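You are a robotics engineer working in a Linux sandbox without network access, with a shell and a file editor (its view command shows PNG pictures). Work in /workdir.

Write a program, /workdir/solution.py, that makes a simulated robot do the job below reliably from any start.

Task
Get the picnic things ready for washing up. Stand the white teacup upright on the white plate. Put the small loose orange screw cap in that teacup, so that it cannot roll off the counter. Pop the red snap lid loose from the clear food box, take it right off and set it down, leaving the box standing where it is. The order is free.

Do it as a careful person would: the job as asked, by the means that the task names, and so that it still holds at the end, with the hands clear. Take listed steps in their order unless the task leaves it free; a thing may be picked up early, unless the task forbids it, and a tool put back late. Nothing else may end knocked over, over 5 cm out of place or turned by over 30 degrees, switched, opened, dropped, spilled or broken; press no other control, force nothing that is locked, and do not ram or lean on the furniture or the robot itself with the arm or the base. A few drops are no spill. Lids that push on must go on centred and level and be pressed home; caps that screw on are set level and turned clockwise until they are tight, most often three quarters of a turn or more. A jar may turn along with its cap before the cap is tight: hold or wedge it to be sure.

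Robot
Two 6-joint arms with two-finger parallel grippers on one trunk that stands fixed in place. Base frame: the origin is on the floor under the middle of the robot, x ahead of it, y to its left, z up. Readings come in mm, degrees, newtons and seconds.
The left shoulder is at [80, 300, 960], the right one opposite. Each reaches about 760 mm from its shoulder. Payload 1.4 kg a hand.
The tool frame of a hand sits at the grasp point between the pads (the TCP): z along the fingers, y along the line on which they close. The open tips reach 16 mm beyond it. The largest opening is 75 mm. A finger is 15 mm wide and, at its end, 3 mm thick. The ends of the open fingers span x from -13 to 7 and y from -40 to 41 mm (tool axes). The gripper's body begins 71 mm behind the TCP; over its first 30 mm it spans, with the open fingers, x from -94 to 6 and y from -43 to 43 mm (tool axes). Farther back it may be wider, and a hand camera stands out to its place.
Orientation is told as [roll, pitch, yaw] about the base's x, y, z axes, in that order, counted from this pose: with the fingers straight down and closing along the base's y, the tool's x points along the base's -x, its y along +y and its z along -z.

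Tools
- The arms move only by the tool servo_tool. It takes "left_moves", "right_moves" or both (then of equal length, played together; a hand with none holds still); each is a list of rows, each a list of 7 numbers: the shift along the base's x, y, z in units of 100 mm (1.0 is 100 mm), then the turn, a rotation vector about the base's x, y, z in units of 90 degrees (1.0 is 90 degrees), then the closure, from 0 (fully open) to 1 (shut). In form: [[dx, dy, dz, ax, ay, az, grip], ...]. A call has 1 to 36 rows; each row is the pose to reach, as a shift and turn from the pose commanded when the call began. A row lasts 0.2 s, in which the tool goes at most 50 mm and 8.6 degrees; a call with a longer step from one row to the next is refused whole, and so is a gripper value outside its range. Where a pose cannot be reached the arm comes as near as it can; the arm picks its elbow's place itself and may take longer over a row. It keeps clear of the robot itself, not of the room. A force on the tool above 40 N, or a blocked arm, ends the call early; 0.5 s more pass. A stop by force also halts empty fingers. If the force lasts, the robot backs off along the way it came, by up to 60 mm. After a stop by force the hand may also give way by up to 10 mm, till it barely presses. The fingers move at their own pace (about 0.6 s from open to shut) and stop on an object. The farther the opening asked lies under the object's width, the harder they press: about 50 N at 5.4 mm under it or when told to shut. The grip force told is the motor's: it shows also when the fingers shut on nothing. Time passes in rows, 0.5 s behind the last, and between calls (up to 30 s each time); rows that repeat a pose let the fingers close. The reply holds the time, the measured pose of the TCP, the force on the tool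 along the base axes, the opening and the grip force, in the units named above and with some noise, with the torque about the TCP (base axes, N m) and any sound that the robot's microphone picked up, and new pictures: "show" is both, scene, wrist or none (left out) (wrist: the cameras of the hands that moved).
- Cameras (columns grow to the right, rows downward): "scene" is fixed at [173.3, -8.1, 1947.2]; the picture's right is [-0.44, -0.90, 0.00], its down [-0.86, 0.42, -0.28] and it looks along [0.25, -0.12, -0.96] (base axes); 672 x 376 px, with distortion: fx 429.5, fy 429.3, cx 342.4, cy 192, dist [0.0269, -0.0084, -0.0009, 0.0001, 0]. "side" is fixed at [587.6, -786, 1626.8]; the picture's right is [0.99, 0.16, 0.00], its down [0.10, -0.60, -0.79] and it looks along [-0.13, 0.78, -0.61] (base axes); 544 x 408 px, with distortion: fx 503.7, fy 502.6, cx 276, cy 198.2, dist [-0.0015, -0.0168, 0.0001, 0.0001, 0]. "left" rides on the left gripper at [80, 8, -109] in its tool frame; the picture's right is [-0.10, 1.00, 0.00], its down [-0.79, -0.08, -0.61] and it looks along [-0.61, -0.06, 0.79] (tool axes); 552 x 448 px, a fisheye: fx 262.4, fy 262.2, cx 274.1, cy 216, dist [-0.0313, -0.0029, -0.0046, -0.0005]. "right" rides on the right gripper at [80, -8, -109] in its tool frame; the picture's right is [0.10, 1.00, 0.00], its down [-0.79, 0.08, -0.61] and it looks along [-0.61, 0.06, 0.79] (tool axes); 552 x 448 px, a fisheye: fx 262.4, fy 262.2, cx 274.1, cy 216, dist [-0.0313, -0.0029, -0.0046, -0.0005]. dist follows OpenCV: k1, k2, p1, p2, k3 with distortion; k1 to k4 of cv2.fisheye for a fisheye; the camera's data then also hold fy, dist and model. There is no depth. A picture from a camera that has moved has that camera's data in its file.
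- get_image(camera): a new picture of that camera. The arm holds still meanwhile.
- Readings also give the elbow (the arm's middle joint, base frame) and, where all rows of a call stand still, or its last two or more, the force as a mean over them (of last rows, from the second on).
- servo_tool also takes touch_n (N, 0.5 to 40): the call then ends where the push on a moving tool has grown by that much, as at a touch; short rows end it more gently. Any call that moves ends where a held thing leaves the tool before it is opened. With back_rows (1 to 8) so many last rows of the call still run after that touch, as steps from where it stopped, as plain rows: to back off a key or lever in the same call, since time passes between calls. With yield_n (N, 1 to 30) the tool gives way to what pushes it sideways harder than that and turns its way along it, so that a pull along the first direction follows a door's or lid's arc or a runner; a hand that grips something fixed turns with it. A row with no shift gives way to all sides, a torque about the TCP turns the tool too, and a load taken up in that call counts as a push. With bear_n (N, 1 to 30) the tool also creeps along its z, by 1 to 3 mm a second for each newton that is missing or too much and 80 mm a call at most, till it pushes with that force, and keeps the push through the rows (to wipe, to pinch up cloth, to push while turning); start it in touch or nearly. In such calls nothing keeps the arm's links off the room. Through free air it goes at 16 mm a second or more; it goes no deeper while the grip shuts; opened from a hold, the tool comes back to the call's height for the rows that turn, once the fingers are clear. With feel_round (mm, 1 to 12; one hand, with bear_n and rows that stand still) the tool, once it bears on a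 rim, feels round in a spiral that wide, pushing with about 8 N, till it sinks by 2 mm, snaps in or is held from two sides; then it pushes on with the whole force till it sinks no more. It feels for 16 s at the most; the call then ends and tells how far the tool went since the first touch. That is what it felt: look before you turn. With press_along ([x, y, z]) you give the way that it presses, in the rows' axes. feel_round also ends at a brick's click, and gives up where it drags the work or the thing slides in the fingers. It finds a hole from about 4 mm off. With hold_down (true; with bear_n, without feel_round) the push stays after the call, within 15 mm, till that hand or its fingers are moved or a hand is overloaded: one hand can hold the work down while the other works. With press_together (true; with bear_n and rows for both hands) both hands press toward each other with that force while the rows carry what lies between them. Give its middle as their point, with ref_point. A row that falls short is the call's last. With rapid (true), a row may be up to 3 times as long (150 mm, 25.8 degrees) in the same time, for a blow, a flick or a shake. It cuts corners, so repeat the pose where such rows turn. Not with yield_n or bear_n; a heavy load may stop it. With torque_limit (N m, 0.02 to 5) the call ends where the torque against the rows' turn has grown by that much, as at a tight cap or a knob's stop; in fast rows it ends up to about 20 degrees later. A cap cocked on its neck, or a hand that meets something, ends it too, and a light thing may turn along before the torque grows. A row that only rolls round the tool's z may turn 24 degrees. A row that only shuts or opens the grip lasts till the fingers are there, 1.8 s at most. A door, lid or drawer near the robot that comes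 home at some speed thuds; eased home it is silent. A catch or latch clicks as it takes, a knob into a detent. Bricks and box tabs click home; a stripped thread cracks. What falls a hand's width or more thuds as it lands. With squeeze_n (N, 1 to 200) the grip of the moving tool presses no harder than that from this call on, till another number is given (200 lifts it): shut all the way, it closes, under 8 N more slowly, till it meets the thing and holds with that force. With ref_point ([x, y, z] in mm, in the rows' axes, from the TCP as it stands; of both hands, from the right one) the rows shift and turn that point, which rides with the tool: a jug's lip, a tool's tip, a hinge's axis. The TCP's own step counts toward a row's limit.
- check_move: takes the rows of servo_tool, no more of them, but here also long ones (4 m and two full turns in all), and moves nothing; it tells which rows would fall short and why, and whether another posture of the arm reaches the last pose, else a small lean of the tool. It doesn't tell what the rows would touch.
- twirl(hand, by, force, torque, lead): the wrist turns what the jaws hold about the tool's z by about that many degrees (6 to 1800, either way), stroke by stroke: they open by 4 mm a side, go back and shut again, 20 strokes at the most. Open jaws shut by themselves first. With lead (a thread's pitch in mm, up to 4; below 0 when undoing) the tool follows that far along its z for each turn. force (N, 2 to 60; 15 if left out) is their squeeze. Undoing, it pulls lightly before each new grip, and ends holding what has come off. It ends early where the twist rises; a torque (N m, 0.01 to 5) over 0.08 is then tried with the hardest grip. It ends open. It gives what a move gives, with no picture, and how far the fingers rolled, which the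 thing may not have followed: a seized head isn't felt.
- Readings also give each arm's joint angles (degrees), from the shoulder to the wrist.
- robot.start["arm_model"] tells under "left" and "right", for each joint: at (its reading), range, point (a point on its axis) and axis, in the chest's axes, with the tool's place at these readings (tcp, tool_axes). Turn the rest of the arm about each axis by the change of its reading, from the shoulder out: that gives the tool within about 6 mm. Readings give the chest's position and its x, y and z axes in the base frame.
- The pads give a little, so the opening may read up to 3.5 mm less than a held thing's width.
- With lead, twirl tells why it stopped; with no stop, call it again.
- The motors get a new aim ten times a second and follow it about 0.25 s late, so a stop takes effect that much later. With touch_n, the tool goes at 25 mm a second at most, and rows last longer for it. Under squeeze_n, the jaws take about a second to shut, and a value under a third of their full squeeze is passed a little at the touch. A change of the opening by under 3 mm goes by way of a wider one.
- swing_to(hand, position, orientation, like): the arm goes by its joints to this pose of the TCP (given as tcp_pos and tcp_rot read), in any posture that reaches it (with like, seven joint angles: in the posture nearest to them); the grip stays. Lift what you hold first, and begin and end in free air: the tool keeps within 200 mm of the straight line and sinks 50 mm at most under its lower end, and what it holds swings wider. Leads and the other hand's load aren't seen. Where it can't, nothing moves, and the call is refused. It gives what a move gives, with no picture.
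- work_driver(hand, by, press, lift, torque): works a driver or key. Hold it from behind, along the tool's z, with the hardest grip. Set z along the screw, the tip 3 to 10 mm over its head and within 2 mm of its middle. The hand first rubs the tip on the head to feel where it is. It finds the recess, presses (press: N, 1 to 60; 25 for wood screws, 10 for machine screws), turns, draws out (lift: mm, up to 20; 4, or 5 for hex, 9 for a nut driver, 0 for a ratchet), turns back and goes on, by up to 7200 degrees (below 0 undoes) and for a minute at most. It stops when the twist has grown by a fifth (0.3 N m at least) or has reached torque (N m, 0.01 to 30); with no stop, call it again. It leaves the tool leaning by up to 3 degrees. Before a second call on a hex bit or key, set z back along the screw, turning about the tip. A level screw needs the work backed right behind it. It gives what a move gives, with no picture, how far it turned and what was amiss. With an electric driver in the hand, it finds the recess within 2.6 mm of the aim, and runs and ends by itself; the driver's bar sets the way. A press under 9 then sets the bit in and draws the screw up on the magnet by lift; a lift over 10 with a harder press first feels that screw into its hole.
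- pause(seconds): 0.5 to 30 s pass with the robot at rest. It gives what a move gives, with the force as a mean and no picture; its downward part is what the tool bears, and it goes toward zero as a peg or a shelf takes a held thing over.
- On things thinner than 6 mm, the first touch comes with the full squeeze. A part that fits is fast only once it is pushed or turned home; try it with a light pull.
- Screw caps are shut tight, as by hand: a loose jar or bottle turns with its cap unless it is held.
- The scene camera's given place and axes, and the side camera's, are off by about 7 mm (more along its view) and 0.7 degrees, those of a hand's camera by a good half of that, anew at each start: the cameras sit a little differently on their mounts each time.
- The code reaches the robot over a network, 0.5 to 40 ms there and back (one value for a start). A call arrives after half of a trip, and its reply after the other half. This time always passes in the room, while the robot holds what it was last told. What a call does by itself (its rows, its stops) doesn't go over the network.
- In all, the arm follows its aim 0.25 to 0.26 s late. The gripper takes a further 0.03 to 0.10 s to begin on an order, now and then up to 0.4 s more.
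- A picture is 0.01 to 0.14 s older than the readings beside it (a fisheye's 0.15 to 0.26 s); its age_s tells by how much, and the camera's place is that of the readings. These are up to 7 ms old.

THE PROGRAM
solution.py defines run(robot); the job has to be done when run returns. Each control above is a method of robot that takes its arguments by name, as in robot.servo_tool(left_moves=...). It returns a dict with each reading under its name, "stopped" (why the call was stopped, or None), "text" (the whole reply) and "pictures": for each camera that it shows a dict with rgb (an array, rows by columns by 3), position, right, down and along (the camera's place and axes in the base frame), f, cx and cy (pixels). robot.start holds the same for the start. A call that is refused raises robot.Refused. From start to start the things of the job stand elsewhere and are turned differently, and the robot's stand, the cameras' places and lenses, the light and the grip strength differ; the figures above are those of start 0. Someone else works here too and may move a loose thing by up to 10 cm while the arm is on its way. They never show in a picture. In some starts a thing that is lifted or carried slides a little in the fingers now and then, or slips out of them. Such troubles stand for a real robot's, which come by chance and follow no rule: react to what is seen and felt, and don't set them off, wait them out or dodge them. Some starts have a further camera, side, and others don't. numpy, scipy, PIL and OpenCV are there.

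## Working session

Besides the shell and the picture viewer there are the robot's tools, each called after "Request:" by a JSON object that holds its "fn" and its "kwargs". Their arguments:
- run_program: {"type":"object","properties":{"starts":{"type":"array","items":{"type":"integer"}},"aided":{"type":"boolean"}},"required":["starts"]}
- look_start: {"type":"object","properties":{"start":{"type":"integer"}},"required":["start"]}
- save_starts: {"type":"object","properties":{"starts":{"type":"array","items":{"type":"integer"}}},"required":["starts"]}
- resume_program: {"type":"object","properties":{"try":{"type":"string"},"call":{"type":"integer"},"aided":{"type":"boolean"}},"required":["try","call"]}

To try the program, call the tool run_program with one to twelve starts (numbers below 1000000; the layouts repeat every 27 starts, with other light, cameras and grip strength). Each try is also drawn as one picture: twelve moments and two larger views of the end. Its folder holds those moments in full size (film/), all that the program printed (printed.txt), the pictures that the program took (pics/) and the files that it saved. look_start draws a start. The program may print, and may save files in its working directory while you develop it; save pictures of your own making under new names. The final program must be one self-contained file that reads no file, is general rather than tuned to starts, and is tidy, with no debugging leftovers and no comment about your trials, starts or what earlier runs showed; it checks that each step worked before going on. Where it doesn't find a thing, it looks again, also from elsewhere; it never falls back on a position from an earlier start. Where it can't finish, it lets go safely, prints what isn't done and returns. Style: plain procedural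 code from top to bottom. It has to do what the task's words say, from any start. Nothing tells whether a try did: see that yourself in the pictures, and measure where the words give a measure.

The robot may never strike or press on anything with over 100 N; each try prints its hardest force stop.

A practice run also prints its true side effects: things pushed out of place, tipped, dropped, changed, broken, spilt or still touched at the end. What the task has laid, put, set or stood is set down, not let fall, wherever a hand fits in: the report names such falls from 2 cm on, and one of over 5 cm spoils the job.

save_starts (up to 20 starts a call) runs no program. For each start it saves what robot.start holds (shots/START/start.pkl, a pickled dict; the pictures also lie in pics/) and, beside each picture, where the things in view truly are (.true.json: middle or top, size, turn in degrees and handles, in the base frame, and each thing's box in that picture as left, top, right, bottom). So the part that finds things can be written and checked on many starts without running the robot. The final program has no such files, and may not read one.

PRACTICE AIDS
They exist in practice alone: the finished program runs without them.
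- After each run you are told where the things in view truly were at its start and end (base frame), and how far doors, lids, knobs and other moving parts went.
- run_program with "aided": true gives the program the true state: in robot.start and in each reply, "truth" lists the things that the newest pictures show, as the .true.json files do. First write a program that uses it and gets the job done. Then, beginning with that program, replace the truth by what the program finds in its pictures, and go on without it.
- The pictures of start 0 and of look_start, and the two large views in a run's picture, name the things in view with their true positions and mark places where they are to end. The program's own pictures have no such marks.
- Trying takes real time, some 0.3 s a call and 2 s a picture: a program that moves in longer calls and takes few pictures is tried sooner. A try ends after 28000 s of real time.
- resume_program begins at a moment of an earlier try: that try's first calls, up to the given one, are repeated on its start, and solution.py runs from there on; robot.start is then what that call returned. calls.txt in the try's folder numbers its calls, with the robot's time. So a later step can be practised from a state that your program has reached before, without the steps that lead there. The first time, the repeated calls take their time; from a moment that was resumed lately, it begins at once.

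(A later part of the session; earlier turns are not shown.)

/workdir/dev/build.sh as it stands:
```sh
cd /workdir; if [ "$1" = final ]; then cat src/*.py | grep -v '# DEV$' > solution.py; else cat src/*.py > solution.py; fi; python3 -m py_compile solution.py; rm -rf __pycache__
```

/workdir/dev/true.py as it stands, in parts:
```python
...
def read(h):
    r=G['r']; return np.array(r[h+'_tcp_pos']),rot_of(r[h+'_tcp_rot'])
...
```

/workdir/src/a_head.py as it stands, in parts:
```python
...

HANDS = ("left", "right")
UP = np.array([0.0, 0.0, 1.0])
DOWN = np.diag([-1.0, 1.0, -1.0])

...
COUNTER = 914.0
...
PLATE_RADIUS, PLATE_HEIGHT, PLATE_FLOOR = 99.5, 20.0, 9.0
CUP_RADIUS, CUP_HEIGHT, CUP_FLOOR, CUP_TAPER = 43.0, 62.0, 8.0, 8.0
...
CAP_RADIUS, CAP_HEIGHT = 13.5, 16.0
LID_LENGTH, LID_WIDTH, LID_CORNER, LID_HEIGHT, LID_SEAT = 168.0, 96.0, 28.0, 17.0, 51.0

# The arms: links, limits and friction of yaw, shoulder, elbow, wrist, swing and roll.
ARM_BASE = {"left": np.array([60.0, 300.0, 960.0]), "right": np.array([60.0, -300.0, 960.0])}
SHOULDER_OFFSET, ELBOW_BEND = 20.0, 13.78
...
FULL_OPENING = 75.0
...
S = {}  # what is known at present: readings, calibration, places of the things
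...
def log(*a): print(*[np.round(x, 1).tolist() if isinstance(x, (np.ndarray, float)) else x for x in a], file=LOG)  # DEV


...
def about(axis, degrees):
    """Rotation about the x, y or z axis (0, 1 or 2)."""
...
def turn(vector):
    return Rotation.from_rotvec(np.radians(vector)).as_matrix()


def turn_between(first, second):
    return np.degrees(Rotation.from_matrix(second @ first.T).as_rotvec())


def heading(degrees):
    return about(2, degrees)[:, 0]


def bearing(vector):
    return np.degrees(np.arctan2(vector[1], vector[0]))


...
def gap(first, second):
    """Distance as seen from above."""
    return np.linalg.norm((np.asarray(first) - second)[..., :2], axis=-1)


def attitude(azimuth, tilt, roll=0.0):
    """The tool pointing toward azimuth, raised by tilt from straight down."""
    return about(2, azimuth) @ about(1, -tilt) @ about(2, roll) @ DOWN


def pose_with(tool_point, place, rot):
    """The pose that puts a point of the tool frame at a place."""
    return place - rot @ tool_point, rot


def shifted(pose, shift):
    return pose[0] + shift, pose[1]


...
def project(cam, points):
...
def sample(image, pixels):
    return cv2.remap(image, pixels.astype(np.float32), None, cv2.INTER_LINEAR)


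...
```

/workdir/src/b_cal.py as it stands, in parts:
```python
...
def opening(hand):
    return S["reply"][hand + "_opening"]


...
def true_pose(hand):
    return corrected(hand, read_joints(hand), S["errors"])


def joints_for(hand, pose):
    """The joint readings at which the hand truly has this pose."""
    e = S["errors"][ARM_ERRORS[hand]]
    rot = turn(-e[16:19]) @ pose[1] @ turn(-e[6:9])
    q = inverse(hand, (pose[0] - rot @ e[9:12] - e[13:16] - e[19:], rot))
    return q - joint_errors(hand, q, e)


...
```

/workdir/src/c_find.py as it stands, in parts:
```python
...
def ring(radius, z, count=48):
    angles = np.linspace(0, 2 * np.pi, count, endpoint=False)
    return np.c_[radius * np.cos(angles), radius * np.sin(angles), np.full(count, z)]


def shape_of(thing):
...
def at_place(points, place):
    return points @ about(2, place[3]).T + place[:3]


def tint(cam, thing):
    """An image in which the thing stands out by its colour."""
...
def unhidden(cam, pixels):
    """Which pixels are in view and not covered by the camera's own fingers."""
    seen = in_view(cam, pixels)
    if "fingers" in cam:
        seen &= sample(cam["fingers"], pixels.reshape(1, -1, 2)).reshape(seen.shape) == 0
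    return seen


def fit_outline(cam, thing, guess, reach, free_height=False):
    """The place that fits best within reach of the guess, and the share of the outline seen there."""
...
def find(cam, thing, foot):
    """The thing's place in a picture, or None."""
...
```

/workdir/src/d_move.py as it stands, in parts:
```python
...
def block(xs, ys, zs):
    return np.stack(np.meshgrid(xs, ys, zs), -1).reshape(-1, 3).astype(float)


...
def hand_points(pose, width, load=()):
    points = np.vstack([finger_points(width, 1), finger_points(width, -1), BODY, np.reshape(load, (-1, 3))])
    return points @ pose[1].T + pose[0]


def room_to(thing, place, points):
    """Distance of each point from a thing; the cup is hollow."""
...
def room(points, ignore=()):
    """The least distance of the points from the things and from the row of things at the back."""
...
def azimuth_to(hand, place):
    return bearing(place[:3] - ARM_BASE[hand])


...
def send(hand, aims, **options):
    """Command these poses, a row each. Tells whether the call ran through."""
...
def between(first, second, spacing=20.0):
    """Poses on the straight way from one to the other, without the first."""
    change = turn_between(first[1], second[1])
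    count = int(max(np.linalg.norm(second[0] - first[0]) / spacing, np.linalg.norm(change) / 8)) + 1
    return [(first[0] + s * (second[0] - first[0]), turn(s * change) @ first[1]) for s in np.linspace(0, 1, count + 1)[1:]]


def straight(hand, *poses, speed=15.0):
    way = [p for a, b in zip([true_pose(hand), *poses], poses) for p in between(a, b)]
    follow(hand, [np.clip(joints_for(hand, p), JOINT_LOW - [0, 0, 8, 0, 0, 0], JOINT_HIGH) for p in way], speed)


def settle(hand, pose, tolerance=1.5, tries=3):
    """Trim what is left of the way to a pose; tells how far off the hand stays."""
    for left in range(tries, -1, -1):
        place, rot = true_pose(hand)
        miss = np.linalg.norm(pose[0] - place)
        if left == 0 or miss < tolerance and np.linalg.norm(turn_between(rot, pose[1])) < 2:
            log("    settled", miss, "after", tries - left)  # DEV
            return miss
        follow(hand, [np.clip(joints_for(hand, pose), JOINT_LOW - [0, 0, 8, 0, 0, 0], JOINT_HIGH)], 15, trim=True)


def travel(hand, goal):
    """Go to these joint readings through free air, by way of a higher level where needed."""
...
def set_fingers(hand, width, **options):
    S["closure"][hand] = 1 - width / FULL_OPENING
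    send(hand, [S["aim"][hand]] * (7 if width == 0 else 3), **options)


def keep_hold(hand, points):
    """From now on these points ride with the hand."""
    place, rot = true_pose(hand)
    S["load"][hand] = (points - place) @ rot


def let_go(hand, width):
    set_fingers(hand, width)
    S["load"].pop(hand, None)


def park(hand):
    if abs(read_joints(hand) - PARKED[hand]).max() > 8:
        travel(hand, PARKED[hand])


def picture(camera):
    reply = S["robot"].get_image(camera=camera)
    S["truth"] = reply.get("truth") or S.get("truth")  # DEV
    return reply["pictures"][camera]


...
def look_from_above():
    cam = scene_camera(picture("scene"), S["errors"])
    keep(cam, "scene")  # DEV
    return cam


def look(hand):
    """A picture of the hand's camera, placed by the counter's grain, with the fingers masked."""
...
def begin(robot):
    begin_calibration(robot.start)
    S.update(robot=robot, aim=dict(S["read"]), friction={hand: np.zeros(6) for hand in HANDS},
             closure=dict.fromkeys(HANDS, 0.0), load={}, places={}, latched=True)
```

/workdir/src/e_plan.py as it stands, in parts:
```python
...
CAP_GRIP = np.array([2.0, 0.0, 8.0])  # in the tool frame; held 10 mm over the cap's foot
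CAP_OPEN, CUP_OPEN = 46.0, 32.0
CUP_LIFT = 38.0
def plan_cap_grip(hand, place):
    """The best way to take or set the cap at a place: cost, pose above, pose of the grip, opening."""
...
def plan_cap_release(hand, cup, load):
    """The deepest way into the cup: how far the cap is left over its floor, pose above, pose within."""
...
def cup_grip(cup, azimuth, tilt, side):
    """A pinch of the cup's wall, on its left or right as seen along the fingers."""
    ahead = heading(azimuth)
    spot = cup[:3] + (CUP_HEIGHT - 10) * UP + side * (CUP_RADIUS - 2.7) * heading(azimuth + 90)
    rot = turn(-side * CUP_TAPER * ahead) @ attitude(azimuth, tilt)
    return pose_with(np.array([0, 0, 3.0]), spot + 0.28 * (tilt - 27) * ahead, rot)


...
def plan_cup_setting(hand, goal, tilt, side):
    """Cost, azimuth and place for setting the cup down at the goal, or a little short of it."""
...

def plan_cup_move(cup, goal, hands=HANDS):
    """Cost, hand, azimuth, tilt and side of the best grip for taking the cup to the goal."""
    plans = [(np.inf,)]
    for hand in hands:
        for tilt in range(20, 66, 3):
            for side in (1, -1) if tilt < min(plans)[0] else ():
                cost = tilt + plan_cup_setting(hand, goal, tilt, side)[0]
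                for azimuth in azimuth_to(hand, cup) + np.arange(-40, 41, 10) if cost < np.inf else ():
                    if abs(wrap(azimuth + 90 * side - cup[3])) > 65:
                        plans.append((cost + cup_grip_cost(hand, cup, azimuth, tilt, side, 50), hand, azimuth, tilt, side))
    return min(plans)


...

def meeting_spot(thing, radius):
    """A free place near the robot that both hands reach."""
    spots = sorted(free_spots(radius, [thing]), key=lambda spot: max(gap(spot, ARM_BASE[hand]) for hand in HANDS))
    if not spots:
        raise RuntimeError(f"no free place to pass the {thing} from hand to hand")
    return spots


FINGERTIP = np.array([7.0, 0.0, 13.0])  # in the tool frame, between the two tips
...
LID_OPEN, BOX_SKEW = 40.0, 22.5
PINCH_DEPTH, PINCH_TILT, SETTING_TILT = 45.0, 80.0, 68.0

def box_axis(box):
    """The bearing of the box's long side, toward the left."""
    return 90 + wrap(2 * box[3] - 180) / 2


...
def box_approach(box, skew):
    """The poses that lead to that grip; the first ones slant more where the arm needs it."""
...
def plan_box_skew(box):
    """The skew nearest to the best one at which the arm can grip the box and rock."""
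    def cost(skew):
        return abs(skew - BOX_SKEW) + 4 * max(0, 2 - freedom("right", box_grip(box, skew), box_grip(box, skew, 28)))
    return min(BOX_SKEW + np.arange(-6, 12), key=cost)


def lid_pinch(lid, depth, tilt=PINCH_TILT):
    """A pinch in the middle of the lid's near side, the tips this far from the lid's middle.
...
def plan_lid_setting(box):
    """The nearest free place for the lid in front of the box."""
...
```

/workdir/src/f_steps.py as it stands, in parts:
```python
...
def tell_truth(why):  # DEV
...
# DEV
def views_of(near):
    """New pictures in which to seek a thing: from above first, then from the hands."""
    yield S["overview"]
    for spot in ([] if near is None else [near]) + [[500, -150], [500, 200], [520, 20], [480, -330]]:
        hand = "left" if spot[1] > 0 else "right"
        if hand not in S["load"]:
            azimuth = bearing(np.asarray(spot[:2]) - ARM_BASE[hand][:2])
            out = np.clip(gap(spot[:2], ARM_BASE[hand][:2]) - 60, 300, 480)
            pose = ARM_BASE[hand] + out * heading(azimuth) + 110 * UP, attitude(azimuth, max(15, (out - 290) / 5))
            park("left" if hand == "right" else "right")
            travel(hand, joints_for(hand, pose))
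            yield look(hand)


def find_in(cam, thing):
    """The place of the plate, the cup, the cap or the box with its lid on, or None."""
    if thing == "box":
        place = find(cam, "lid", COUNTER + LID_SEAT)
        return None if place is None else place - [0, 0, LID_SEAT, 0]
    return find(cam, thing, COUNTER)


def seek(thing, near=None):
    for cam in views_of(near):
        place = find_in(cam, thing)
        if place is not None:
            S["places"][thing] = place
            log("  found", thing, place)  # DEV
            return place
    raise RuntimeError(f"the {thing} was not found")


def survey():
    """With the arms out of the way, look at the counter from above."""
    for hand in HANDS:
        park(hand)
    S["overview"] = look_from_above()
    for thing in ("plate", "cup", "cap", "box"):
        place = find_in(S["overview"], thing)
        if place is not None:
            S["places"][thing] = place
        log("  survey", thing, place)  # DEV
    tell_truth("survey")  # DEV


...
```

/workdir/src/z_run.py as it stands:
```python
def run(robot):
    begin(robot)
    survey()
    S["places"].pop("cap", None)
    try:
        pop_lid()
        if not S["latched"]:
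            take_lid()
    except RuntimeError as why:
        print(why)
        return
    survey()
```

```bash
cd /workdir; cp -r src dev/src_bak1; python3 - <<'E'
p='src/f_steps.py';s=open(p).read()
head=s[:s.index('def views_of')]
body='''def views_of(near):
    """Pictures in which to seek a thing: from above first, then from the hands."""
    yield S["overview"]
    for spot in ([] if near is None else [near]) + [[500, -150], [500, 200], [520, 20], [480, -330]]:
        hand = "left" if spot[1] > 0 else "right"
        azimuth = bearing(np.asarray(spot[:2]) - ARM_BASE[hand][:2])
        out = np.clip(gap(spot[:2], ARM_BASE[hand][:2]) - 60, 300, 480)
        go_over(hand, (ARM_BASE[hand] + out * heading(azimuth) + 110 * UP, attitude(azimuth, max(15, (out - 290) / 5))))
        yield look(hand)


def on_plate(place):
    return "plate" in S["places"] and gap(place, S["places"]["plate"]) < PLATE_RADIUS - 15


def find_in(cam, thing):
    """The place of a thing in a picture, or None. The box is found by its lid."""
    if thing == "box":
        place = find(cam, "lid", COUNTER + LID_SEAT)
        return None if place is None else place - [0, 0, LID_SEAT, 0]
    place = find(cam, thing, COUNTER + (LID_FLAPS if thing == "lid" else 0))
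    if thing == "cup" and place is None and "plate" in S["places"]:
        return find_cup_on_plate(cam, S["places"]["plate"])
    if thing in ("cup", "cap") and place is not None and on_plate(place):
        return find(cam, thing, COUNTER + PLATE_FLOOR)
    return place


def seek(thing):
    for cam in views_of(S["places"].get(thing)):
        place = find_in(cam, thing)
        if place is not None:
            S["places"][thing] = place
            log("  found", thing, place)  # DEV
            return place
    raise RuntimeError(f"the {thing} was not found")


def still_there(hand, thing, reach=10):
    """Look at a thing from near by, and note its place. Tells whether it was where expected."""
    cam, before = look(hand), S["places"][thing]
    seat = np.array([0, 0, LID_SEAT if thing == "box" else 0, 0])
    place, share = fit_outline(cam, "lid" if thing == "box" else thing, before + seat, reach)
    log("  check", thing, place, "off", (place - seat - before), "share", round(share * 100))  # DEV
    tell_truth("check")  # DEV
    if share > 0.42 and gap(place, before) < reach:
        S["places"][thing] = place - seat
        return True
    place = find_in(cam, thing)
    if place is None:
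        place = find_in(look_from_above(), thing)
    log("  REFOUND", thing, place)  # DEV
    if place is None or gap(place, before) > 160:
        raise RuntimeError(f"the {thing} is no longer where it was")
    S["places"][thing] = place
    return False


def check_hold(hand, thing):
    if opening(hand) < LEAST_HOLD[thing]:
        S["load"].pop(hand, None)
        raise RuntimeError(f"the {thing} is not between the fingers")


# ---------------------------------------------------------------- the cap

def take_cap(hand):
    for _ in range(4):
        planned = S["places"]["cap"]
        plan = plan_cap_grip(hand, planned)
        if plan is None:
            raise RuntimeError("no room to grip the cap")
        _, above, grip, width = plan
        S["closure"][hand] = 1 - width / FULL_OPENING
        go_over(hand, above)
        if not still_there(hand, "cap"):
            continue
        straight(hand, shifted(grip, (S["places"]["cap"] - planned)[:3] + 16 * UP - 4 * grip[1][:, 2]))
        if still_there(hand, "cap"):
            break
        straight(hand, above)
    else:
        raise RuntimeError("the cap does not stay put")
    grip = shifted(grip, (S["places"]["cap"] - planned)[:3])
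    straight(hand, grip, speed=8)
    settle(hand, grip, 2, tries=2)
    set_fingers(hand, 0, squeeze_n=25)
    check_hold(hand, "cap")
    keep_hold(hand, at_place(shape_of("cap")[::4], S["places"].pop("cap")))
    straight(hand, shifted(grip, 18 * UP))
    check_hold(hand, "cap")


def pass_cap(giver, taker):
    """Move the cap to where the other hand can take it."""
    log("PASS")  # DEV
    for spot in meeting_spots("cap", 55)[:60:3]:
        setting = plan_cap_grip(giver, spot)
        if setting and plan_cap_grip(taker, spot):
            break
    else:
        raise RuntimeError("no place for the cap that both hands reach")
    take_cap(giver)
    _, above, grip, width = setting
    travel(giver, joints_for(giver, shifted(grip, 20 * UP)))
    check_hold(giver, "cap")
    look(giver)
    down = pose_with(S["load"][giver].mean(0), spot[:3] + CAP_HEIGHT / 2 * UP, grip[1])
    straight(giver, down, speed=8)
    let_go(giver, width)
    S["places"]["cap"] = spot
    straight(giver, above)


def put_cap_in_cup():
    seek("plate")
    cup, cap = seek("cup"), seek("cap")
    if gap(cap, cup) < CUP_RADIUS + 25 and cap_in_cup(S["overview"], cup):
        return
    trial = pose_with(CAP_GRIP, 10 * UP, attitude(0, 30))
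    load = (shape_of("cap")[::4] - trial[0]) @ trial[1]
    grips = {hand: plan_cap_grip(hand, cap) for hand in HANDS}
    drops = {hand: (plan_cap_release(hand, cup, load) or [np.inf])[0] for hand in HANDS}
    hand = min(HANDS, key=lambda h: drops[h] + (0 if grips[h] else 6))
    log("CAP", hand, drops, {h: g and round(g[0]) for h, g in grips.items()})  # DEV
    if drops[hand] == np.inf or not any(grips.values()):
        raise RuntimeError("the cap or the cup is out of reach")
    if grips[hand] is None:
        pass_cap(OTHER[hand], hand)
    take_cap(hand)
    for _ in range(4):
        planned = S["places"]["cup"]
        plan = plan_cap_release(hand, planned, S["load"][hand])
        if plan is None:
            raise RuntimeError("the cup is out of reach")
        log("  release", plan[0], plan[1][0], plan[2][0])  # DEV
        travel(hand, joints_for(hand, shifted(plan[1], 12 * UP)))
        check_hold(hand, "cap")
        if not still_there(hand, "cup"):
            continue
        above = shifted(plan[1], (S["places"]["cup"] - planned)[:3])
        straight(hand, above)
        settle(hand, above)
        if still_there(hand, "cup", 6):
            break
    else:
        raise RuntimeError("the cup does not stay put")
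    above, within = (shifted(pose, (S["places"]["cup"] - planned)[:3]) for pose in plan[1:])
    straight(hand, within, speed=10)
    settle(hand, within, 2, tries=1)
    check_hold(hand, "cap")
    let_go(hand, opening(hand) + 8)
    straight(hand, above, shifted(above, 12 * UP))
    S["done"]["cap"] = cap_in_cup(look(hand), S["places"]["cup"])
    tell_truth("released")  # DEV


# ---------------------------------------------------------------- the cup

def carry(hand, goal):
    """Take what the hand holds level to this pose, on an arc about the arm's base."""
    start = true_pose(hand)
    ends = [(azimuth_to(hand, p[0]), gap(p[0], ARM_BASE[hand]), p[0][2]) for p in (start, goal)]
    change = turn_between(start[1], goal[1])
    way = [(np.r_[ARM_BASE[hand][:2], z] + out * heading(azimuth), turn(s * change) @ start[1])
           for s, (azimuth, out, z) in zip(np.linspace(0, 1, 9)[1:], np.linspace(*ends, 9)[1:])]
    straight(hand, *way, speed=30)


def take_cup(goal):
    """Pinch the cup's wall so that it can be set down at the goal. Tells the hand, its tilt and side."""
    for _ in range(4):
        plan = plan_cup_move(S["places"]["cup"], goal)
        log("CUP", *plan)  # DEV
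        if plan[0] == np.inf:
            raise RuntimeError("the cup or its goal is out of reach")
        _, hand, azimuth, tilt, side = plan
        S["closure"][hand] = 1 - CUP_OPEN / FULL_OPENING
        go_over(hand, shifted(cup_grip(S["places"]["cup"], azimuth, tilt, side), 50 * UP))
        if still_there(hand, "cup"):
            straight(hand, shifted(cup_grip(S["places"]["cup"], azimuth, tilt, side), 30 * UP))
            if still_there(hand, "cup"):
                break
    else:
        raise RuntimeError("the cup does not stay put")
    grip = cup_grip(S["places"]["cup"], azimuth, tilt, side)
    straight(hand, grip, speed=10)
    settle(hand, grip, 2, tries=2)
    set_fingers(hand, 0, squeeze_n=200)
    check_hold(hand, "cup")
    keep_hold(hand, at_place(shape_of("cup")[::6], S["places"].pop("cup")))
    lifted = shifted(grip, CUP_LIFT * UP)
    straight(hand, lifted, speed=10)
    settle(hand, lifted, 5, tries=1)
    check_hold(hand, "cup")
    return hand, tilt, side


def move_cup(spot=None):
    """Stand the cup on the plate, or at a spot of the counter."""
    def goal():
        return S["places"]["plate"] + [0, 0, PLATE_FLOOR, 0] if spot is None else spot
    hand, tilt, side = take_cup(goal())
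    for _ in range(4):
        cost, azimuth, place = plan_cup_setting(hand, goal(), tilt, side)
        if cost == np.inf:
            raise RuntimeError("the plate is out of reach with this grip")
        down = cup_grip(place, azimuth, tilt, side)
        carry(hand, shifted(down, (COUNTER + CUP_LIFT - place[2]) * UP))
        check_hold(hand, "cup")
        if spot is not None or still_there(hand, "plate", 12):
            break
    else:
        raise RuntimeError("the plate does not stay put")
    straight(hand, shifted(down, 10 * UP), shifted(down, -6 * UP), speed=7)
    look(hand)  # DEV
    tell_truth("down")  # DEV
    let_go(hand, CUP_OPEN)
    S["places"]["cup"] = place
    straight(hand, shifted(down, 40 * UP))
    look(hand)  # DEV
    tell_truth("set")  # DEV


def put_cup_on_plate():
    plate, cup = seek("plate"), seek("cup")
    if cup_stands_on_plate():
        S["done"]["cup"] = True
    elif plan_cup_move(cup, plate + [0, 0, PLATE_FLOOR, 0])[0] < 76 or S["cup_passed"]:
        move_cup()
    else:
        S["cup_passed"] = True
        move_cup(meeting_spots("cup", 72)[0])


def cup_stands_on_plate():
    return gap(S["places"]["cup"], S["places"]["plate"]) < 38


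# ---------------------------------------------------------------- the lid

def lever(hand, degrees, sink):
    """Rock the hand upright about its fingertips, pressing them down."""
    place, rot = S["aim"][hand]
    across = np.cross(rot[:, 2], UP)
    rocked = turn(-degrees * across / np.linalg.norm(across)) @ rot
    return send(hand, [pose_with(FINGERTIP, place + rot @ FINGERTIP - sink * UP, rocked)] * 2)


def tell_tips(hand):  # DEV
    t = [t for t in S.get("truth") or [] if t["name"] == "food box"]  # DEV
    p, r = true_pose(hand)  # DEV
    log("  TIPS", (p + r @ FINGERTIP - S["places"]["box"][:3]), "open", opening(hand), *(["box", t[0]["centre"], t[0]["yaw"], t[0]["tilt"]] if t else []))  # DEV
# DEV
# DEV
def pop_lid(hand):
    """The fingertips hold the box down by its foot while the fingers' edges lever the lid's end up."""
    S["closure"][hand] = 0
    for _ in range(4):
        skew = plan_box_skew(S["places"]["box"])
        go_over(hand, box_approach(S["places"]["box"], skew)[0])
        if still_there(hand, "box", 15):
            break
    else:
        raise RuntimeError("the box does not stay put")
    skew = plan_box_skew(S["places"]["box"])
    log("POP", skew)  # DEV
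    for stage, speed in enumerate((15, 12, 8, 4), 1):
        way = box_approach(S["places"]["box"], skew)
        straight(hand, way[stage], speed=speed)
        if stage > 1:
            settle(hand, way[stage], 1.2, tries=2)
        if stage < 4:
            look(hand)
        tell_tips(hand)  # DEV
    for squeeze in (6, 25):
        if opening(hand) > LEAST_HOLD["box"]:
            set_fingers(hand, 0, squeeze_n=squeeze)
    past_the_pop = 0
    for _ in range(14):
        if past_the_pop > 2 or opening(hand) < LEAST_HOLD["box"] or not lever(hand, 2, 1.5 if S["latched"] else 0.5):
            break
        past_the_pop += not S["latched"]
    tell_tips(hand)  # DEV
    let_go(hand, FULL_OPENING)
    straight(hand, shifted(true_pose(hand), way[2][0] - way[4][0] + 2 * UP), way[1], way[0], speed=12)
    still_there(hand, "box", 15)
    if S["latched"]:
        raise RuntimeError("the lid is still on fast")


def reach_for_rim(hand, lid, depth):
    """Bring the open fingers round the lid's rim, guided by pictures. Tells the lid's place."""
    for stand_off, speed in ((18, 15), (4, 8), (0, 4), (0, 4)):
        pose = lid_pinch(lid, depth + stand_off)
        straight(hand, pose, speed=speed)
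        if not stand_off:
            settle(hand, pose, 0.8)
        cam = look(hand)
        lid, share = fit_outline(cam, "lid", lid, 7, free_height=True)
        if share < 0.5:
            raise RuntimeError("the lid is no longer where it was")
        miss = (true_pose(hand)[0] - lid_pinch(lid, depth)[0]) @ about(2, box_axis(lid) - 90)
        log("  rim", lid, share * 100, "miss", miss)  # DEV
        if abs(miss[0]) < 1 and abs(miss[2]) < 2.5:
            break
    return lid, cam


def take_lid(hand):
    """Pinch the loose lid's rim and lift it clear of the box. Tells where the lid was."""
    S["closure"][hand] = 1 - LID_OPEN / FULL_OPENING
    travel(hand, joints_for(hand, shifted(lid_pinch(S["places"]["box"] + [0, 0, LID_SEAT, 0], 85, 70), 40 * UP)))
    still_there(hand, "box", 15)
    lid, depth = S["places"]["box"] + [0, 0, LID_SEAT + 2, 0], PINCH_DEPTH
    for _ in range(4):
        lid, cam = reach_for_rim(hand, lid, depth)
        box = S["places"]["box"] = np.r_[lid[:2], COUNTER, lid[3]]
        standing, grip = box_foot_showing(cam, box), true_pose(hand)
        for squeeze in (12, 30):
            set_fingers(hand, 0, squeeze_n=squeeze)
        if S["latched"]:
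            let_go(hand, LID_OPEN)
            raise RuntimeError("the lid snapped on again")
        if opening(hand) < LEAST_HOLD["lid"]:
            depth -= 1.5
        else:
            keep_hold(hand, at_place(shape_of("lid")[::4], lid + [0, 0, 4, 0]))
            straight(hand, shifted(grip, 16 * UP), speed=6)
            showing = box_foot_showing(look(hand), box)
            log("  foot", standing * 100, showing * 100)  # DEV
            tell_truth("lifted")  # DEV
            if showing > standing / 2:
                check_hold(hand, "lid")
                straight(hand, shifted(grip, LID_LIFT * UP), speed=10)
                return lid
            straight(hand, grip, speed=5)
            depth += 1.5
        let_go(hand, LID_OPEN)
    raise RuntimeError("the fingers get no hold on the lid alone")


def set_lid_down(hand, spot):
    """The far edge touches first, as the hand has to slant down to keep clear of the counter."""
    down = lid_pinch(spot + [0, 0, 14, 0], PINCH_DEPTH, SETTING_TILT)
    ahead, lifted = heading(box_axis(spot) - 90), true_pose(hand)
    log("  spot", spot, joints_for(hand, down))  # DEV
    straight(hand, shifted(lifted, (down[0] - lifted[0]) @ ahead * ahead), shifted(down, 28 * UP))
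    check_hold(hand, "lid")
    look(hand)
    tell_truth("near")  # DEV
    straight(hand, down, speed=6)
    look(hand)  # DEV
    tell_truth("down")  # DEV
    let_go(hand, 26)
    S["places"]["lid"] = spot + [0, 0, LID_FLAPS, 0]
    straight(hand, shifted(down, -22 * ahead), shifted(down, -22 * ahead + 50 * UP), speed=10)


def take_lid_off():
    hand = "right"
    S["focus"] = "box lid"  # DEV
    seek("box")
    plan_lid_setting(S["places"]["box"])
    if S["latched"]:
        pop_lid(hand)
    lid = take_lid(hand)
    S["lid_lifted"] = True
    set_lid_down(hand, plan_lid_setting(lid))


'''
open(p,'w').write(head+body)

open('src/z_run.py','w').write('''# ---------------------------------------------------------------- the whole job

def survey():
    """With the arms out of the way, see from above where things are and what is done."""
    for hand in HANDS:
        park(hand)
    cam = S["overview"] = look_from_above()
    places, done, seen = S["places"], S["done"], set()
    for thing in ("plate", "cup", "cap", "lid" if S["lid_lifted"] else "box"):
        place = find_in(cam, thing)
        log("  survey", thing, place)  # DEV
        if place is not None:
            places[thing] = place
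            seen.add(thing)
    done["cup"] = {"cup", "plate"} <= seen and cup_stands_on_plate()
    if "cup" in seen and cap_in_cup(cam, places["cup"]):
        done["cap"] = True
        places.pop("cap", None)
    elif "cap" in seen:
        done["cap"] = False
    done["lid"] = "lid" in seen and room_to("box", places["box"], at_place(shape_of("lid"), places["lid"])).min() > -8
    if not done["lid"]:
        places.pop("lid", None)
    S.pop("focus", None)  # DEV
    tell_truth("survey")  # DEV
    log("STATE", done)  # DEV


def back_off(hand):
    """Leave the things by the way that has the most room."""
    pose = true_pose(hand)
    if room(hand_points(pose, opening(hand))) < 25:
        back = -heading(bearing(pose[1][:, 2]))
        ways = [[shifted(pose, a * back + b * UP), shifted(pose, a * back + 70 * UP)] for a, b in ((0, 30), (20, 30), (45, 2))]
        straight(hand, *max(ways, key=lambda way: sum(
            min(room(hand_points(p, opening(hand))) - 4, 0) for p in between(pose, way[0], 5) + between(*way, 5))))


def let_go_safely(hand):
    """Put what the hand holds back where it was taken, and get clear."""
    try:
        if hand in S["load"] and opening(hand) > LEAST_HOLD["cup"]:
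            taken = S["taken"][hand]
            if gap(taken[0], true_pose(hand)[0]) > 10:
                travel(hand, joints_for(hand, shifted(taken, CUP_LIFT * UP)))
            straight(hand, shifted(taken, -2 * UP), speed=7)
    finally:
        if S["closure"][hand] == 1:
            let_go(hand, min(FULL_OPENING, opening(hand) + 20))
    back_off(hand)


def attempt(step, *arguments):
    """Tells whether a step ran through."""
    try:
        step(*arguments)
    except (RuntimeError, S["robot"].Refused) as trouble:
        print(f"Trouble: {trouble}.")
        log("TROUBLE", trouble)  # DEV
        return False
    return True


JOBS = {"cap": (put_cap_in_cup, "the cap is not in the teacup"),
        "cup": (put_cup_on_plate, "the teacup does not stand on the plate"),
        "lid": (take_lid_off, "the lid is not off the box and set down")}
MOST_TRIES = 5


def run(robot):
    begin(robot)
    S.update(done=dict.fromkeys(JOBS, False), lid_lifted=False, cup_passed=False)
    tries = dict.fromkeys(JOBS, 0)
    attempt(survey)
    while True:
        left = [job for job in JOBS if not S["done"][job] and tries[job] < MOST_TRIES]
        if not left:
            break
        tries[left[0]] += 1
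        if not attempt(JOBS[left[0]][0]):
            for hand in HANDS:
                attempt(let_go_safely, hand)
        attempt(survey)
    for job, (_, lack) in JOBS.items():
        if not S["done"][job]:
            print(f"Not done: {lack}.")
''')

p='src/a_head.py';s=open(p).read()
s=s.replace('HANDS = ("left", "right")\n','HANDS = ("left", "right")\nOTHER = {"left": "right", "right": "left"}\n')
s=s.replace('''168.0, 96.0, 28.0, 17.0, 51.0
''','''168.0, 96.0, 28.0, 17.0, 51.0
LID_FLAPS = 4.0  # how high the flaps at its corners keep the lid over the counter
LEAST_HOLD = {"cap": 11.0, "cup": 2.0, "box": 61.0, "lid": 11.0}  # openings under which a grip has failed
''')
open(p,'w').write(s)

p='src/d_move.py';s=open(p).read()
s=s.replace('''    place, rot = true_pose(hand)
    S["load"][hand] =''','''    place, rot = S["taken"][hand] = true_pose(hand)
    S["load"][hand] =''').replace('load={}, places={}','load={}, taken={}, places={}')
s=s.replace('''def picture(camera):''','''def go_over(hand, pose):
    """Go to a pose in free air, with the other hand out of the way."""
    park(OTHER[hand])
    travel(hand, joints_for(hand, pose))


def picture(camera):''')
open(p,'w').write(s)

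p='src/e_plan.py';s=open(p).read()
s=s.replace('def meeting_spot(thing, radius):\n    """A free place near the robot that both hands reach."""','def meeting_spots(thing, radius):\n    """Free places of the counter, the easiest for both hands first."""')
s=s.replace('def plan_cup_move(cup, goal, hands=HANDS):','def plan_cup_move(cup, goal):').replace('    for hand in hands:\n','    for hand in HANDS:\n')
s=s.replace('PINCH_DEPTH, PINCH_TILT, SETTING_TILT = 45.0, 80.0, 68.0','PINCH_DEPTH, PINCH_TILT, SETTING_TILT, LID_LIFT = 45.0, 80.0, 68.0, 28.0')
open(p,'w').write(s)

p='src/c_find.py';s=open(p).read()
s+='''def find_cup_on_plate(cam, plate):
    """White on white, the cup shows by its shade."""
    image, best = tint(cam, "cup"), (0.03, None)
    for spot in block(np.arange(-64, 65, 4), np.arange(-64, 65, 4), [PLATE_FLOOR]) + plate[:3]:
        inner, outer = sample(image, project(cam, spot + np.stack([ring(r, CUP_HEIGHT, 24) for r in (34, 50)])))
        score = np.sort(outer - inner)[4:14].mean()
        if score > best[0]:
            best = score, np.r_[spot, 0]
    log("  cup on plate", best[0] * 100, best[1])  # DEV
    return best[1]


def is_orange(colour):
    r, g, b = np.moveaxis(colour.astype(float), -1, 0)
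    return (r > 2 * b + 15) & (r > 1.3 * g) & (g > 1.1 * b)


def cap_in_cup(cam, cup):
    """Whether enough orange shows through the cup's mouth."""
    mouth = block(np.arange(-36, 37, 1.5), np.arange(-36, 37, 1.5), [CUP_HEIGHT])
    pixels = project(cam, cup[:3] + mouth[gap(mouth, np.zeros(3)) < 36])
    orange = is_orange(sample(cam["rgb"], pixels[None])[0]) & unhidden(cam, pixels)
    log("  orange", orange.sum() * 1.5**2)  # DEV
    return bool(orange.sum() * 1.5**2 > 90)


def box_foot_showing(cam, box):
    """How much greyer than the counter before it the place of the box's near wall looks, at its foot."""
    ahead, along = heading(box_axis(box) - 90), np.outer(np.linspace(-45, 25, 36), heading(box_axis(box)))
    rows = [box[:3] + along - back * ahead + z * UP for back, z in ((37, 5), (37, 8), (50, 0), (55, 0))]
    colour = np.log(sample(cam["rgb"], project(cam, np.array(rows))) + 10.0)
    warmth = colour[..., 0] - colour[..., 2]
    return np.median(warmth[2:]) - np.median(warmth[:2])


'''
s=s.replace('''    return None


def find_cup_on''','''    return None


def find_cup_on''')
open(p,'w').write(s)
E
cat > dev/ev.sh <<'E'
# key events of the last run of each start
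cd /workdir; for s in "$@"; do R=$(ls -d runs/*_start$s|tail -1); echo "== $R"; grep -v "^Trouble" $R/printed.txt | tail -6; grep "^CAP\|^CUP\|^POP\|^PASS\|TROUBLE\|REFOUND\|heard\|stopped\|out of reach\|foot\|orange\|cup on plate\|survey .* None" $R/log.txt | grep -v "survey cap None" | sed 's/\.0\([],  ]\)/\1/g; s/ F \[[^]]*\]//; s/stopped in row[^|]*stopped in row/stopped in row/; s/^ *//' | cut -c1-140 | tr '\n' ';'; echo; done
E
sh dev/build.sh
```

```text
(no output)
```

Request:
{"fn": "run_program", "kwargs": {"starts": [1,2,5,16], "aided": true}}

```text
start 1: the program ran to its end; ended at 159 s after 96 calls; force stops 0; side effects: none; picture: runs/029_start1/film.png
truly, at the start (base frame, mm): teacup middle [494.0, 277.0, 945.0], turned 148.0 degrees; side plate middle [620.0, -10.0, 924.0], turned -90.0 degrees; orange bottle cap middle [471.0, -185.0, 922.0], turned 104.0 degrees; food box middle [580.0, -250.0, 944.0], turned -90.0 degrees; blue snack bag middle [482.0, 606.0, 940.0], turned 166.0 degrees; lid middle [580.0, -250.0, 973.0], turned -90.0 degrees; towel drawer middle [629.0, 399.0, 783.0], slid to -0.0 (shut 0.0, open 450.0)
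truly, at the end (base frame, mm): teacup middle [617.0, -4.0, 951.0], turned 151.0 degrees; side plate middle [620.0, -10.0, 924.0], turned -90.0 degrees; orange bottle cap middle [620.0, -9.0, 935.0], turned 151.0 degrees; food box middle [583.0, -240.0, 944.0], turned -92.0 degrees; blue snack bag middle [482.0, 606.0, 940.0], turned 166.0 degrees; lid middle [465.0, -224.0, 927.0], turned -91.0 degrees
truly, parts that move: towel drawer slides from 0 (shut) to 450 (open) mm: -0 at the start, -0 to -0 on the way, -0 at the end; kettle switch turns from 0 (shut) to 14 (open) degrees: 0 at the start, 0 to 0 on the way, 0 at the end; kettle lid turns from 0 (shut) to 82 (open) degrees: -0 at the start, -0 to -0 on the way, -0 at the end; kitchen scale tare button slides from 0 (shut) to 2 (open) mm: -0 at the start, -0 to -0 on the way, -0 at the end; toaster cancel button slides from 0 (shut) to 2 (open) mm: -0 at the start, -0 to -0 on the way, -0 at the end

start 2: the program ran to its end; ended at 162 s after 95 calls; force stops 0; side effects: none; picture: runs/029_start2/film.png
truly, at the start (base frame, mm): teacup middle [500.0, 328.0, 945.0], turned 72.0 degrees; side plate middle [620.0, 90.0, 924.0], turned -90.0 degrees; orange bottle cap middle [479.0, -137.0, 922.0], turned 24.0 degrees; food box middle [580.0, -150.0, 944.0], turned -90.0 degrees; blue snack bag middle [482.0, 706.0, 940.0], turned 166.0 degrees
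truly, at the end (base frame, mm): teacup middle [649.0, 87.0, 951.0], turned 26.0 degrees; side plate middle [620.0, 90.0, 924.0], turned -90.0 degrees; orange bottle cap middle [644.0, 78.0, 935.0], turned 86.0 degrees; food box middle [477.0, -134.0, 944.0], turned -90.0 degrees; blue snack bag middle [482.0, 706.0, 940.0], turned 166.0 degrees; lid middle [478.0, -134.0, 975.0], turned -90.0 degrees
truly, parts that move: kettle switch turns from 0 (shut) to 14 (open) degrees: 0 at the start, 0 to 0 on the way, 0 at the end; kettle lid turns from 0 (shut) to 82 (open) degrees: -0 at the start, -0 to -0 on the way, -0 at the end; kitchen scale tare button slides from 0 (shut) to 2 (open) mm: -0 at the start, -0 to -0 on the way, -0 at the end; toaster cancel button slides from 0 (shut) to 2 (open) mm: -0 at the start, -0 to -0 on the way, -0 at the end; toaster browning dial turns from 0 (shut) to 250 (open) degrees: 100 at the start, 100 to 100 on the way, 100 at the end

start 5: the program crashed; ended at 6 s after 3 calls; force stops 0; side effects: none; picture: runs/029_start5/film.png
truly, at the start (base frame, mm): teacup middle [578.0, 220.0, 945.0], turned -60.0 degrees; side plate middle [629.0, -100.0, 924.0], turned 94.0 degrees; orange bottle cap middle [499.0, -262.0, 922.0], turned 114.0 degrees; food box middle [580.0, -300.0, 944.0], turned -90.0 degrees; blue snack bag middle [482.0, 556.0, 940.0], turned 166.0 degrees; lid middle [580.0, -300.0, 973.0], turned -90.0 degrees; towel drawer middle [629.0, 349.0, 783.0], slid to -0.0 (shut 0.0, open 450.0)
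truly, at the end (base frame, mm): teacup middle [578.0, 220.0, 945.0], turned -60.0 degrees; side plate middle [629.0, -100.0, 924.0], turned 94.0 degrees; orange bottle cap middle [499.0, -262.0, 922.0], turned 114.0 degrees; food box middle [580.0, -300.0, 944.0], turned -90.0 degrees; blue snack bag middle [482.0, 556.0, 940.0], turned 166.0 degrees; lid middle [580.0, -300.0, 973.0], turned -90.0 degrees
truly, parts that move: towel drawer slides from 0 (shut) to 450 (open) mm: -0 at the start, -0 to -0 on the way, -0 at the end
Traceback (most recent call last):
  File "solution.py", line 1455, in run
    if not attempt(JOBS[left[0]][0]):
           ~~~~~~~^^^^^^^^^^^^^^^^^^
  File "solution.py", line 1431, in attempt
    step(*arguments)
    ~~~~^^^^^^^^^^^^
  File "solution.py", line 1133, in put_cap_in_cup
    pass_cap(OTHER[hand], hand)
    ~~~~~~~~^^^^^^^^^^^^^^^^^^^
  File "solution.py", line 1101, in pass_cap
    for spot in meeting_spots("cap", 55)[:60:3]:
                ~~~~~~~~~~~~~^^^^^^^^^^^
  File "solution.py", line 925, in meeting_spots
    spots = sorted(free_spots(radius, [thing]), key=lambda spot: max(gap(spot, ARM_BASE[hand]) for hand in HANDS))
                   ~~~~~~~~~~^^^^^^^^^^^^^^^^^
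  File "solution.py", line 914, in free_spots
    bare |= gap(cells, place) < 2 * CUP_RADIUS
            ~~~^^^^^^^^^^^^^^
  File "solution.py", line 81, in gap
    return np.linalg.norm((np.asarray(first) - second)[..., :2], axis=-1)
                           ~~~~~~~~~~~~~~~~~~^~~~~~~~
ValueError: operands could not be broadcast together with shapes (69,220,3) (4,)

start 16: the program ran to its end; ended at 406 s after 251 calls; force stops 3, the hardest at 40 N; side effects: food box was pushed out of place; picture: runs/029_start16/film.png
truly, at the start (base frame, mm): teacup middle [464.0, 68.0, 945.0], turned -178.0 degrees; side plate middle [620.0, -110.0, 924.0], turned -90.0 degrees; orange bottle cap middle [467.0, -342.0, 922.0], turned 17.0 degrees; food box middle [580.0, -350.0, 944.0], turned -90.0 degrees; blue snack bag middle [482.0, 506.0, 940.0], turned 166.0 degrees; lid middle [580.0, -350.0, 973.0], turned -90.0 degrees; towel drawer middle [629.0, 299.0, 783.0], slid to -0.0 (shut 0.0, open 450.0)
truly, at the end (base frame, mm): teacup middle [617.0, -98.0, 951.0], turned 139.0 degrees; side plate middle [620.0, -110.0, 924.0], turned -90.0 degrees; orange bottle cap middle [634.0, -103.0, 935.0], turned 20.0 degrees; food box middle [659.0, -303.0, 944.0], turned -103.0 degrees; blue snack bag middle [482.0, 506.0, 940.0], turned 166.0 degrees; lid middle [659.0, -302.0, 973.0], turned -103.0 degrees
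truly, parts that move: towel drawer slides from 0 (shut) to 450 (open) mm: -0 at the start, -0 to -0 on the way, -0 at the end; kitchen scale tare button slides from 0 (shut) to 2 (open) mm: -0 at the start, -0 to -0 on the way, -0 at the end; kettle switch turns from 0 (shut) to 14 (open) degrees: 0 at the start, 0 to 0 on the way, 0 at the end; kettle lid turns from 0 (shut) to 82 (open) degrees: -0 at the start, -0 to -0 on the way, -0 at the end; toaster cancel button slides from 0 (shut) to 2 (open) mm: -0 at the start, -0 to -0 on the way, -0 at the end; toaster browning dial turns from 0 (shut) to 250 (open) degrees: 100 at the start, 100 to 100 on the way, 100 at the end
solution.py:519: RuntimeWarning: overflow encountered in multiply
  allowed = allowed & seen & (2.5 * cv2.distanceTransform(not_blue, cv2.DIST_L2, 3) > 52)
Trouble: the cup does not stay put.
Trouble: the cup does not stay put.
Trouble: the cup does not stay put.
Trouble: the cup does not stay put.
Trouble: the lid is still on fast.
Trouble: the lid is still on fast.
Trouble: the lid is still on fast.
Trouble: the lid is still on fast.
Trouble: the lid is still on fast.
Not done: the teacup does not stand on the plate.
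Not done: the lid is not off the box and set down.
```

```bash
cd /workdir; sh dev/ev.sh 1 2 5 16
```

```text
== runs/029_start1
orange 0.0;CAP left {'left': 8, 'right': inf} {'left': 47, 'right': 18};orange 236.2;orange 621.0;CUP 57 left -3.6 53 1;cup on plate 24.981918 [645.4, -9.4, 923, 0];orange 389.2;POP 22.5;r t 108.6 [576.9, -295.6, 930.5] open 70.6  heard: pop;foot 43 39.0;cup on plate 24.528465 [648.1, -10.1, 923, 0];orange 396.0;
== runs/029_start2
orange 0.0;CAP left {'left': 8, 'right': inf} {'left': 43, 'right': 23};orange 265.5;orange 612.0;CUP 45.3 left 1.9 44 -1;cup on plate 19.722935 [627.8, 76.9, 923, 0];orange 569.2;POP 22.5;r t 106.9 [568.4, -206.8, 932.6] open 68.6  heard: pop;foot 42 58.3;cup on plate 19.88605 [631.5, 77, 923, 0];orange 576.0;
== runs/029_start5
    bare |= gap(cells, place) < 2 * CUP_RADIUS
            ~~~^^^^^^^^^^^^^^
  File "solution.py", line 81, in gap
    return np.linalg.norm((np.asarray(first) - second)[..., :2], axis=-1)
                           ~~~~~~~~~~~~~~~~~~^~~~~~~~
ValueError: operands could not be broadcast together with shapes (69,220,3) (4,) 
orange 0.0;CAP left {'left': 8, 'right': inf} {'left': None, 'right': 31};PASS;
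== runs/029_start16
solution.py:519: RuntimeWarning: overflow encountered in multiply
  allowed = allowed & seen & (2.5 * cv2.distanceTransform(not_blue, cv2.DIST_L2, 3) > 52)
Not done: the teacup does not stand on the plate.
Not done: the lid is not off the box and set down.
orange 0.0;CAP right {'left': 8, 'right': 10} {'left': None, 'right': 15};orange 76.5;orange 533.2;CUP 43.7 right 41.8 41 -1;cup on plate 21.083876 [640.9, -86.7, 923, 0];orange 506.2;cup on plate 21.083876 [640.9, -86.7, 923, 0];CUP 53.3 right 0.2 50 -1;cup on plate 31.543097 [676.9, -66.7, 923, 0];REFOUND cup [676.9, -66.7, 923, 0];CUP 62.3 right 0.7 59 -1;cup on plate 26.370531 [676.9, -62.7, 923, 0];REFOUND cup [676.9, -62.7, 923, 0];CUP 62.3 right 1 59 -1;cup on plate 32.997387 [676.9, -62.7, 923, 0];REFOUND cup [676.9, -62.7, 923, 0];CUP 62.3 right 1 59 -1;cup on plate 30.41282 [676.9, -62.7, 923, 0];REFOUND cup [676.9, -62.7, 923, 0];TROUBLE the cup does not stay put;cup on plate 21.117239 [640.7, -82.8, 923, 0];orange 454.5;cup on plate 21.117239 [640.7, -82.8, 923, 0];CUP 53.3 right 0.5 50 -1;cup on plate 33.44418 [676.7, -62.8, 923, 0];REFOUND cup [676.7, -62.8, 923, 0];CUP 62.3 right 1 59 -1;cup on plate 33.637943 [676.7, -62.8, 923, 0];REFOUND cup [676.7, -62.8, 923, 0];CUP 62.3 right 1 59 -1;cup on plate 31.47432 [676.7, -62.8, 923, 0];REFOUND cup [676.7, -62.8, 923, 0];CUP 62.3 right 1 59 -1;cup on plate 26.557367 [676.7, -66.8, 923, 0];REFOUND cup [676.7, -66.8, 923, 0];TROUBLE the cup does not stay put;cup on plate 20.927107 [639.9, -82.8, 923, 0];orange 456.8;cup on plate 20.927107 [639.9, -82.8, 923, 0];CUP 53.1 right 20.5 53 1;cup on plate 36.8297 [663.9, -54.8, 923, 0];REFOUND cup [663.9, -54.8, 923, 0];CUP 60.7 right 12.1 59 -1;cup on plate 24.634665 [675.9, -66.8, 923, 0];REFOUND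 cup [675.9, -66.8, 923, 0];CUP 62.3 right 0.7 59 -1;cup on plate 17.869392 [671.9, -62.8, 923, 0];REFOUND cup [671.9, -62.8, 923, 0];CUP 60.7 right 11.2 59 -1;cup on plate 31.487555 [675.9, -70.8, 923, 0];REFOUND cup [675.9, -70.8, 923, 0];TROUBLE the cup does not stay put;cup on plate 21.059303 [639.8, -83, 923, 0];orange 454.5;cup on plate 21.059303 [639.8, -83, 923, 0];CUP 53.3 right 0.5 50 -1;cup on plate 30.275812 [675.8, -63, 923, 0];REFOUND cup [675.8, -63, 923, 0];CUP 62.3 right 1.1 59 -1;cup on plate 27.621342 [675.8, -63, 923, 0];REFOUND cup [675.8, -63, 923, 0];CUP 62.3 right 1.1 59 -1;cup on plate 24.88765 [671.8, -71, 923, 0];REFOUND cup [671.8, -71, 923, 0];CUP 60.7 right 10.5 59 -1;cup on plate 13.846238 [675.8, -67, 923, 0];REFOUND cup [675.8, -67, 923, 0];TROUBLE the cup does not stay put;cup on plate 21.308681 [639.5, -83.1, 923, 0];orange 450.0;POP 24.5;r t 198.4 [567, -411.5, 932.7] open 67.8  heard: pop;r t 202.7 [579, -417.3, 934.8] open 74.8  heard: snap;REFOUND box [593.5, -352.5, 914, 92];TROUBLE the lid is still on fast;cup on plate 21.918001 [641.3, -85.9, 923, 0];orange 506.2;POP 33.5;REFOUND box [625.4, -338.8, 914, 86.1];TROUBLE the lid is still on fast;cup on plate 22.441618 [641.7, -85.4, 923, 0];orange 504.0;POP 33.5;r t 298.3 [626.2, -390.1, 938.4] open 61.1 stopped in row 2 (right hand): the force on the tool passed its limit at 40 N (the readings are f;REFOUND box [640.2, -324.8, 914, 84];TROUBLE the lid is still on fast;cup on plate 22.191605 [642, -85.3, 923, 0];orange 504.0;POP 33.5;r t 349.3 [631.8, -378.9, 936.8] open 66.1 stopped in row 2 (right hand): the force on the tool passed its limit at 40 N (the readings are f;TROUBLE the lid is still on fast;cup on plate 22.549366 [642.1, -85.2, 923, 0];orange 492.8;POP 28.5;r t 393.8 [634.6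, -366.3, 935.7] open 65.3 stopped in row 2 (right hand): the force on the tool passed its limit at 40 N (the readings are f;TROUBLE the lid is still on fast;cup on plate 22.523228 [641.9, -85.3, 923, 0];orange 495.0;
```

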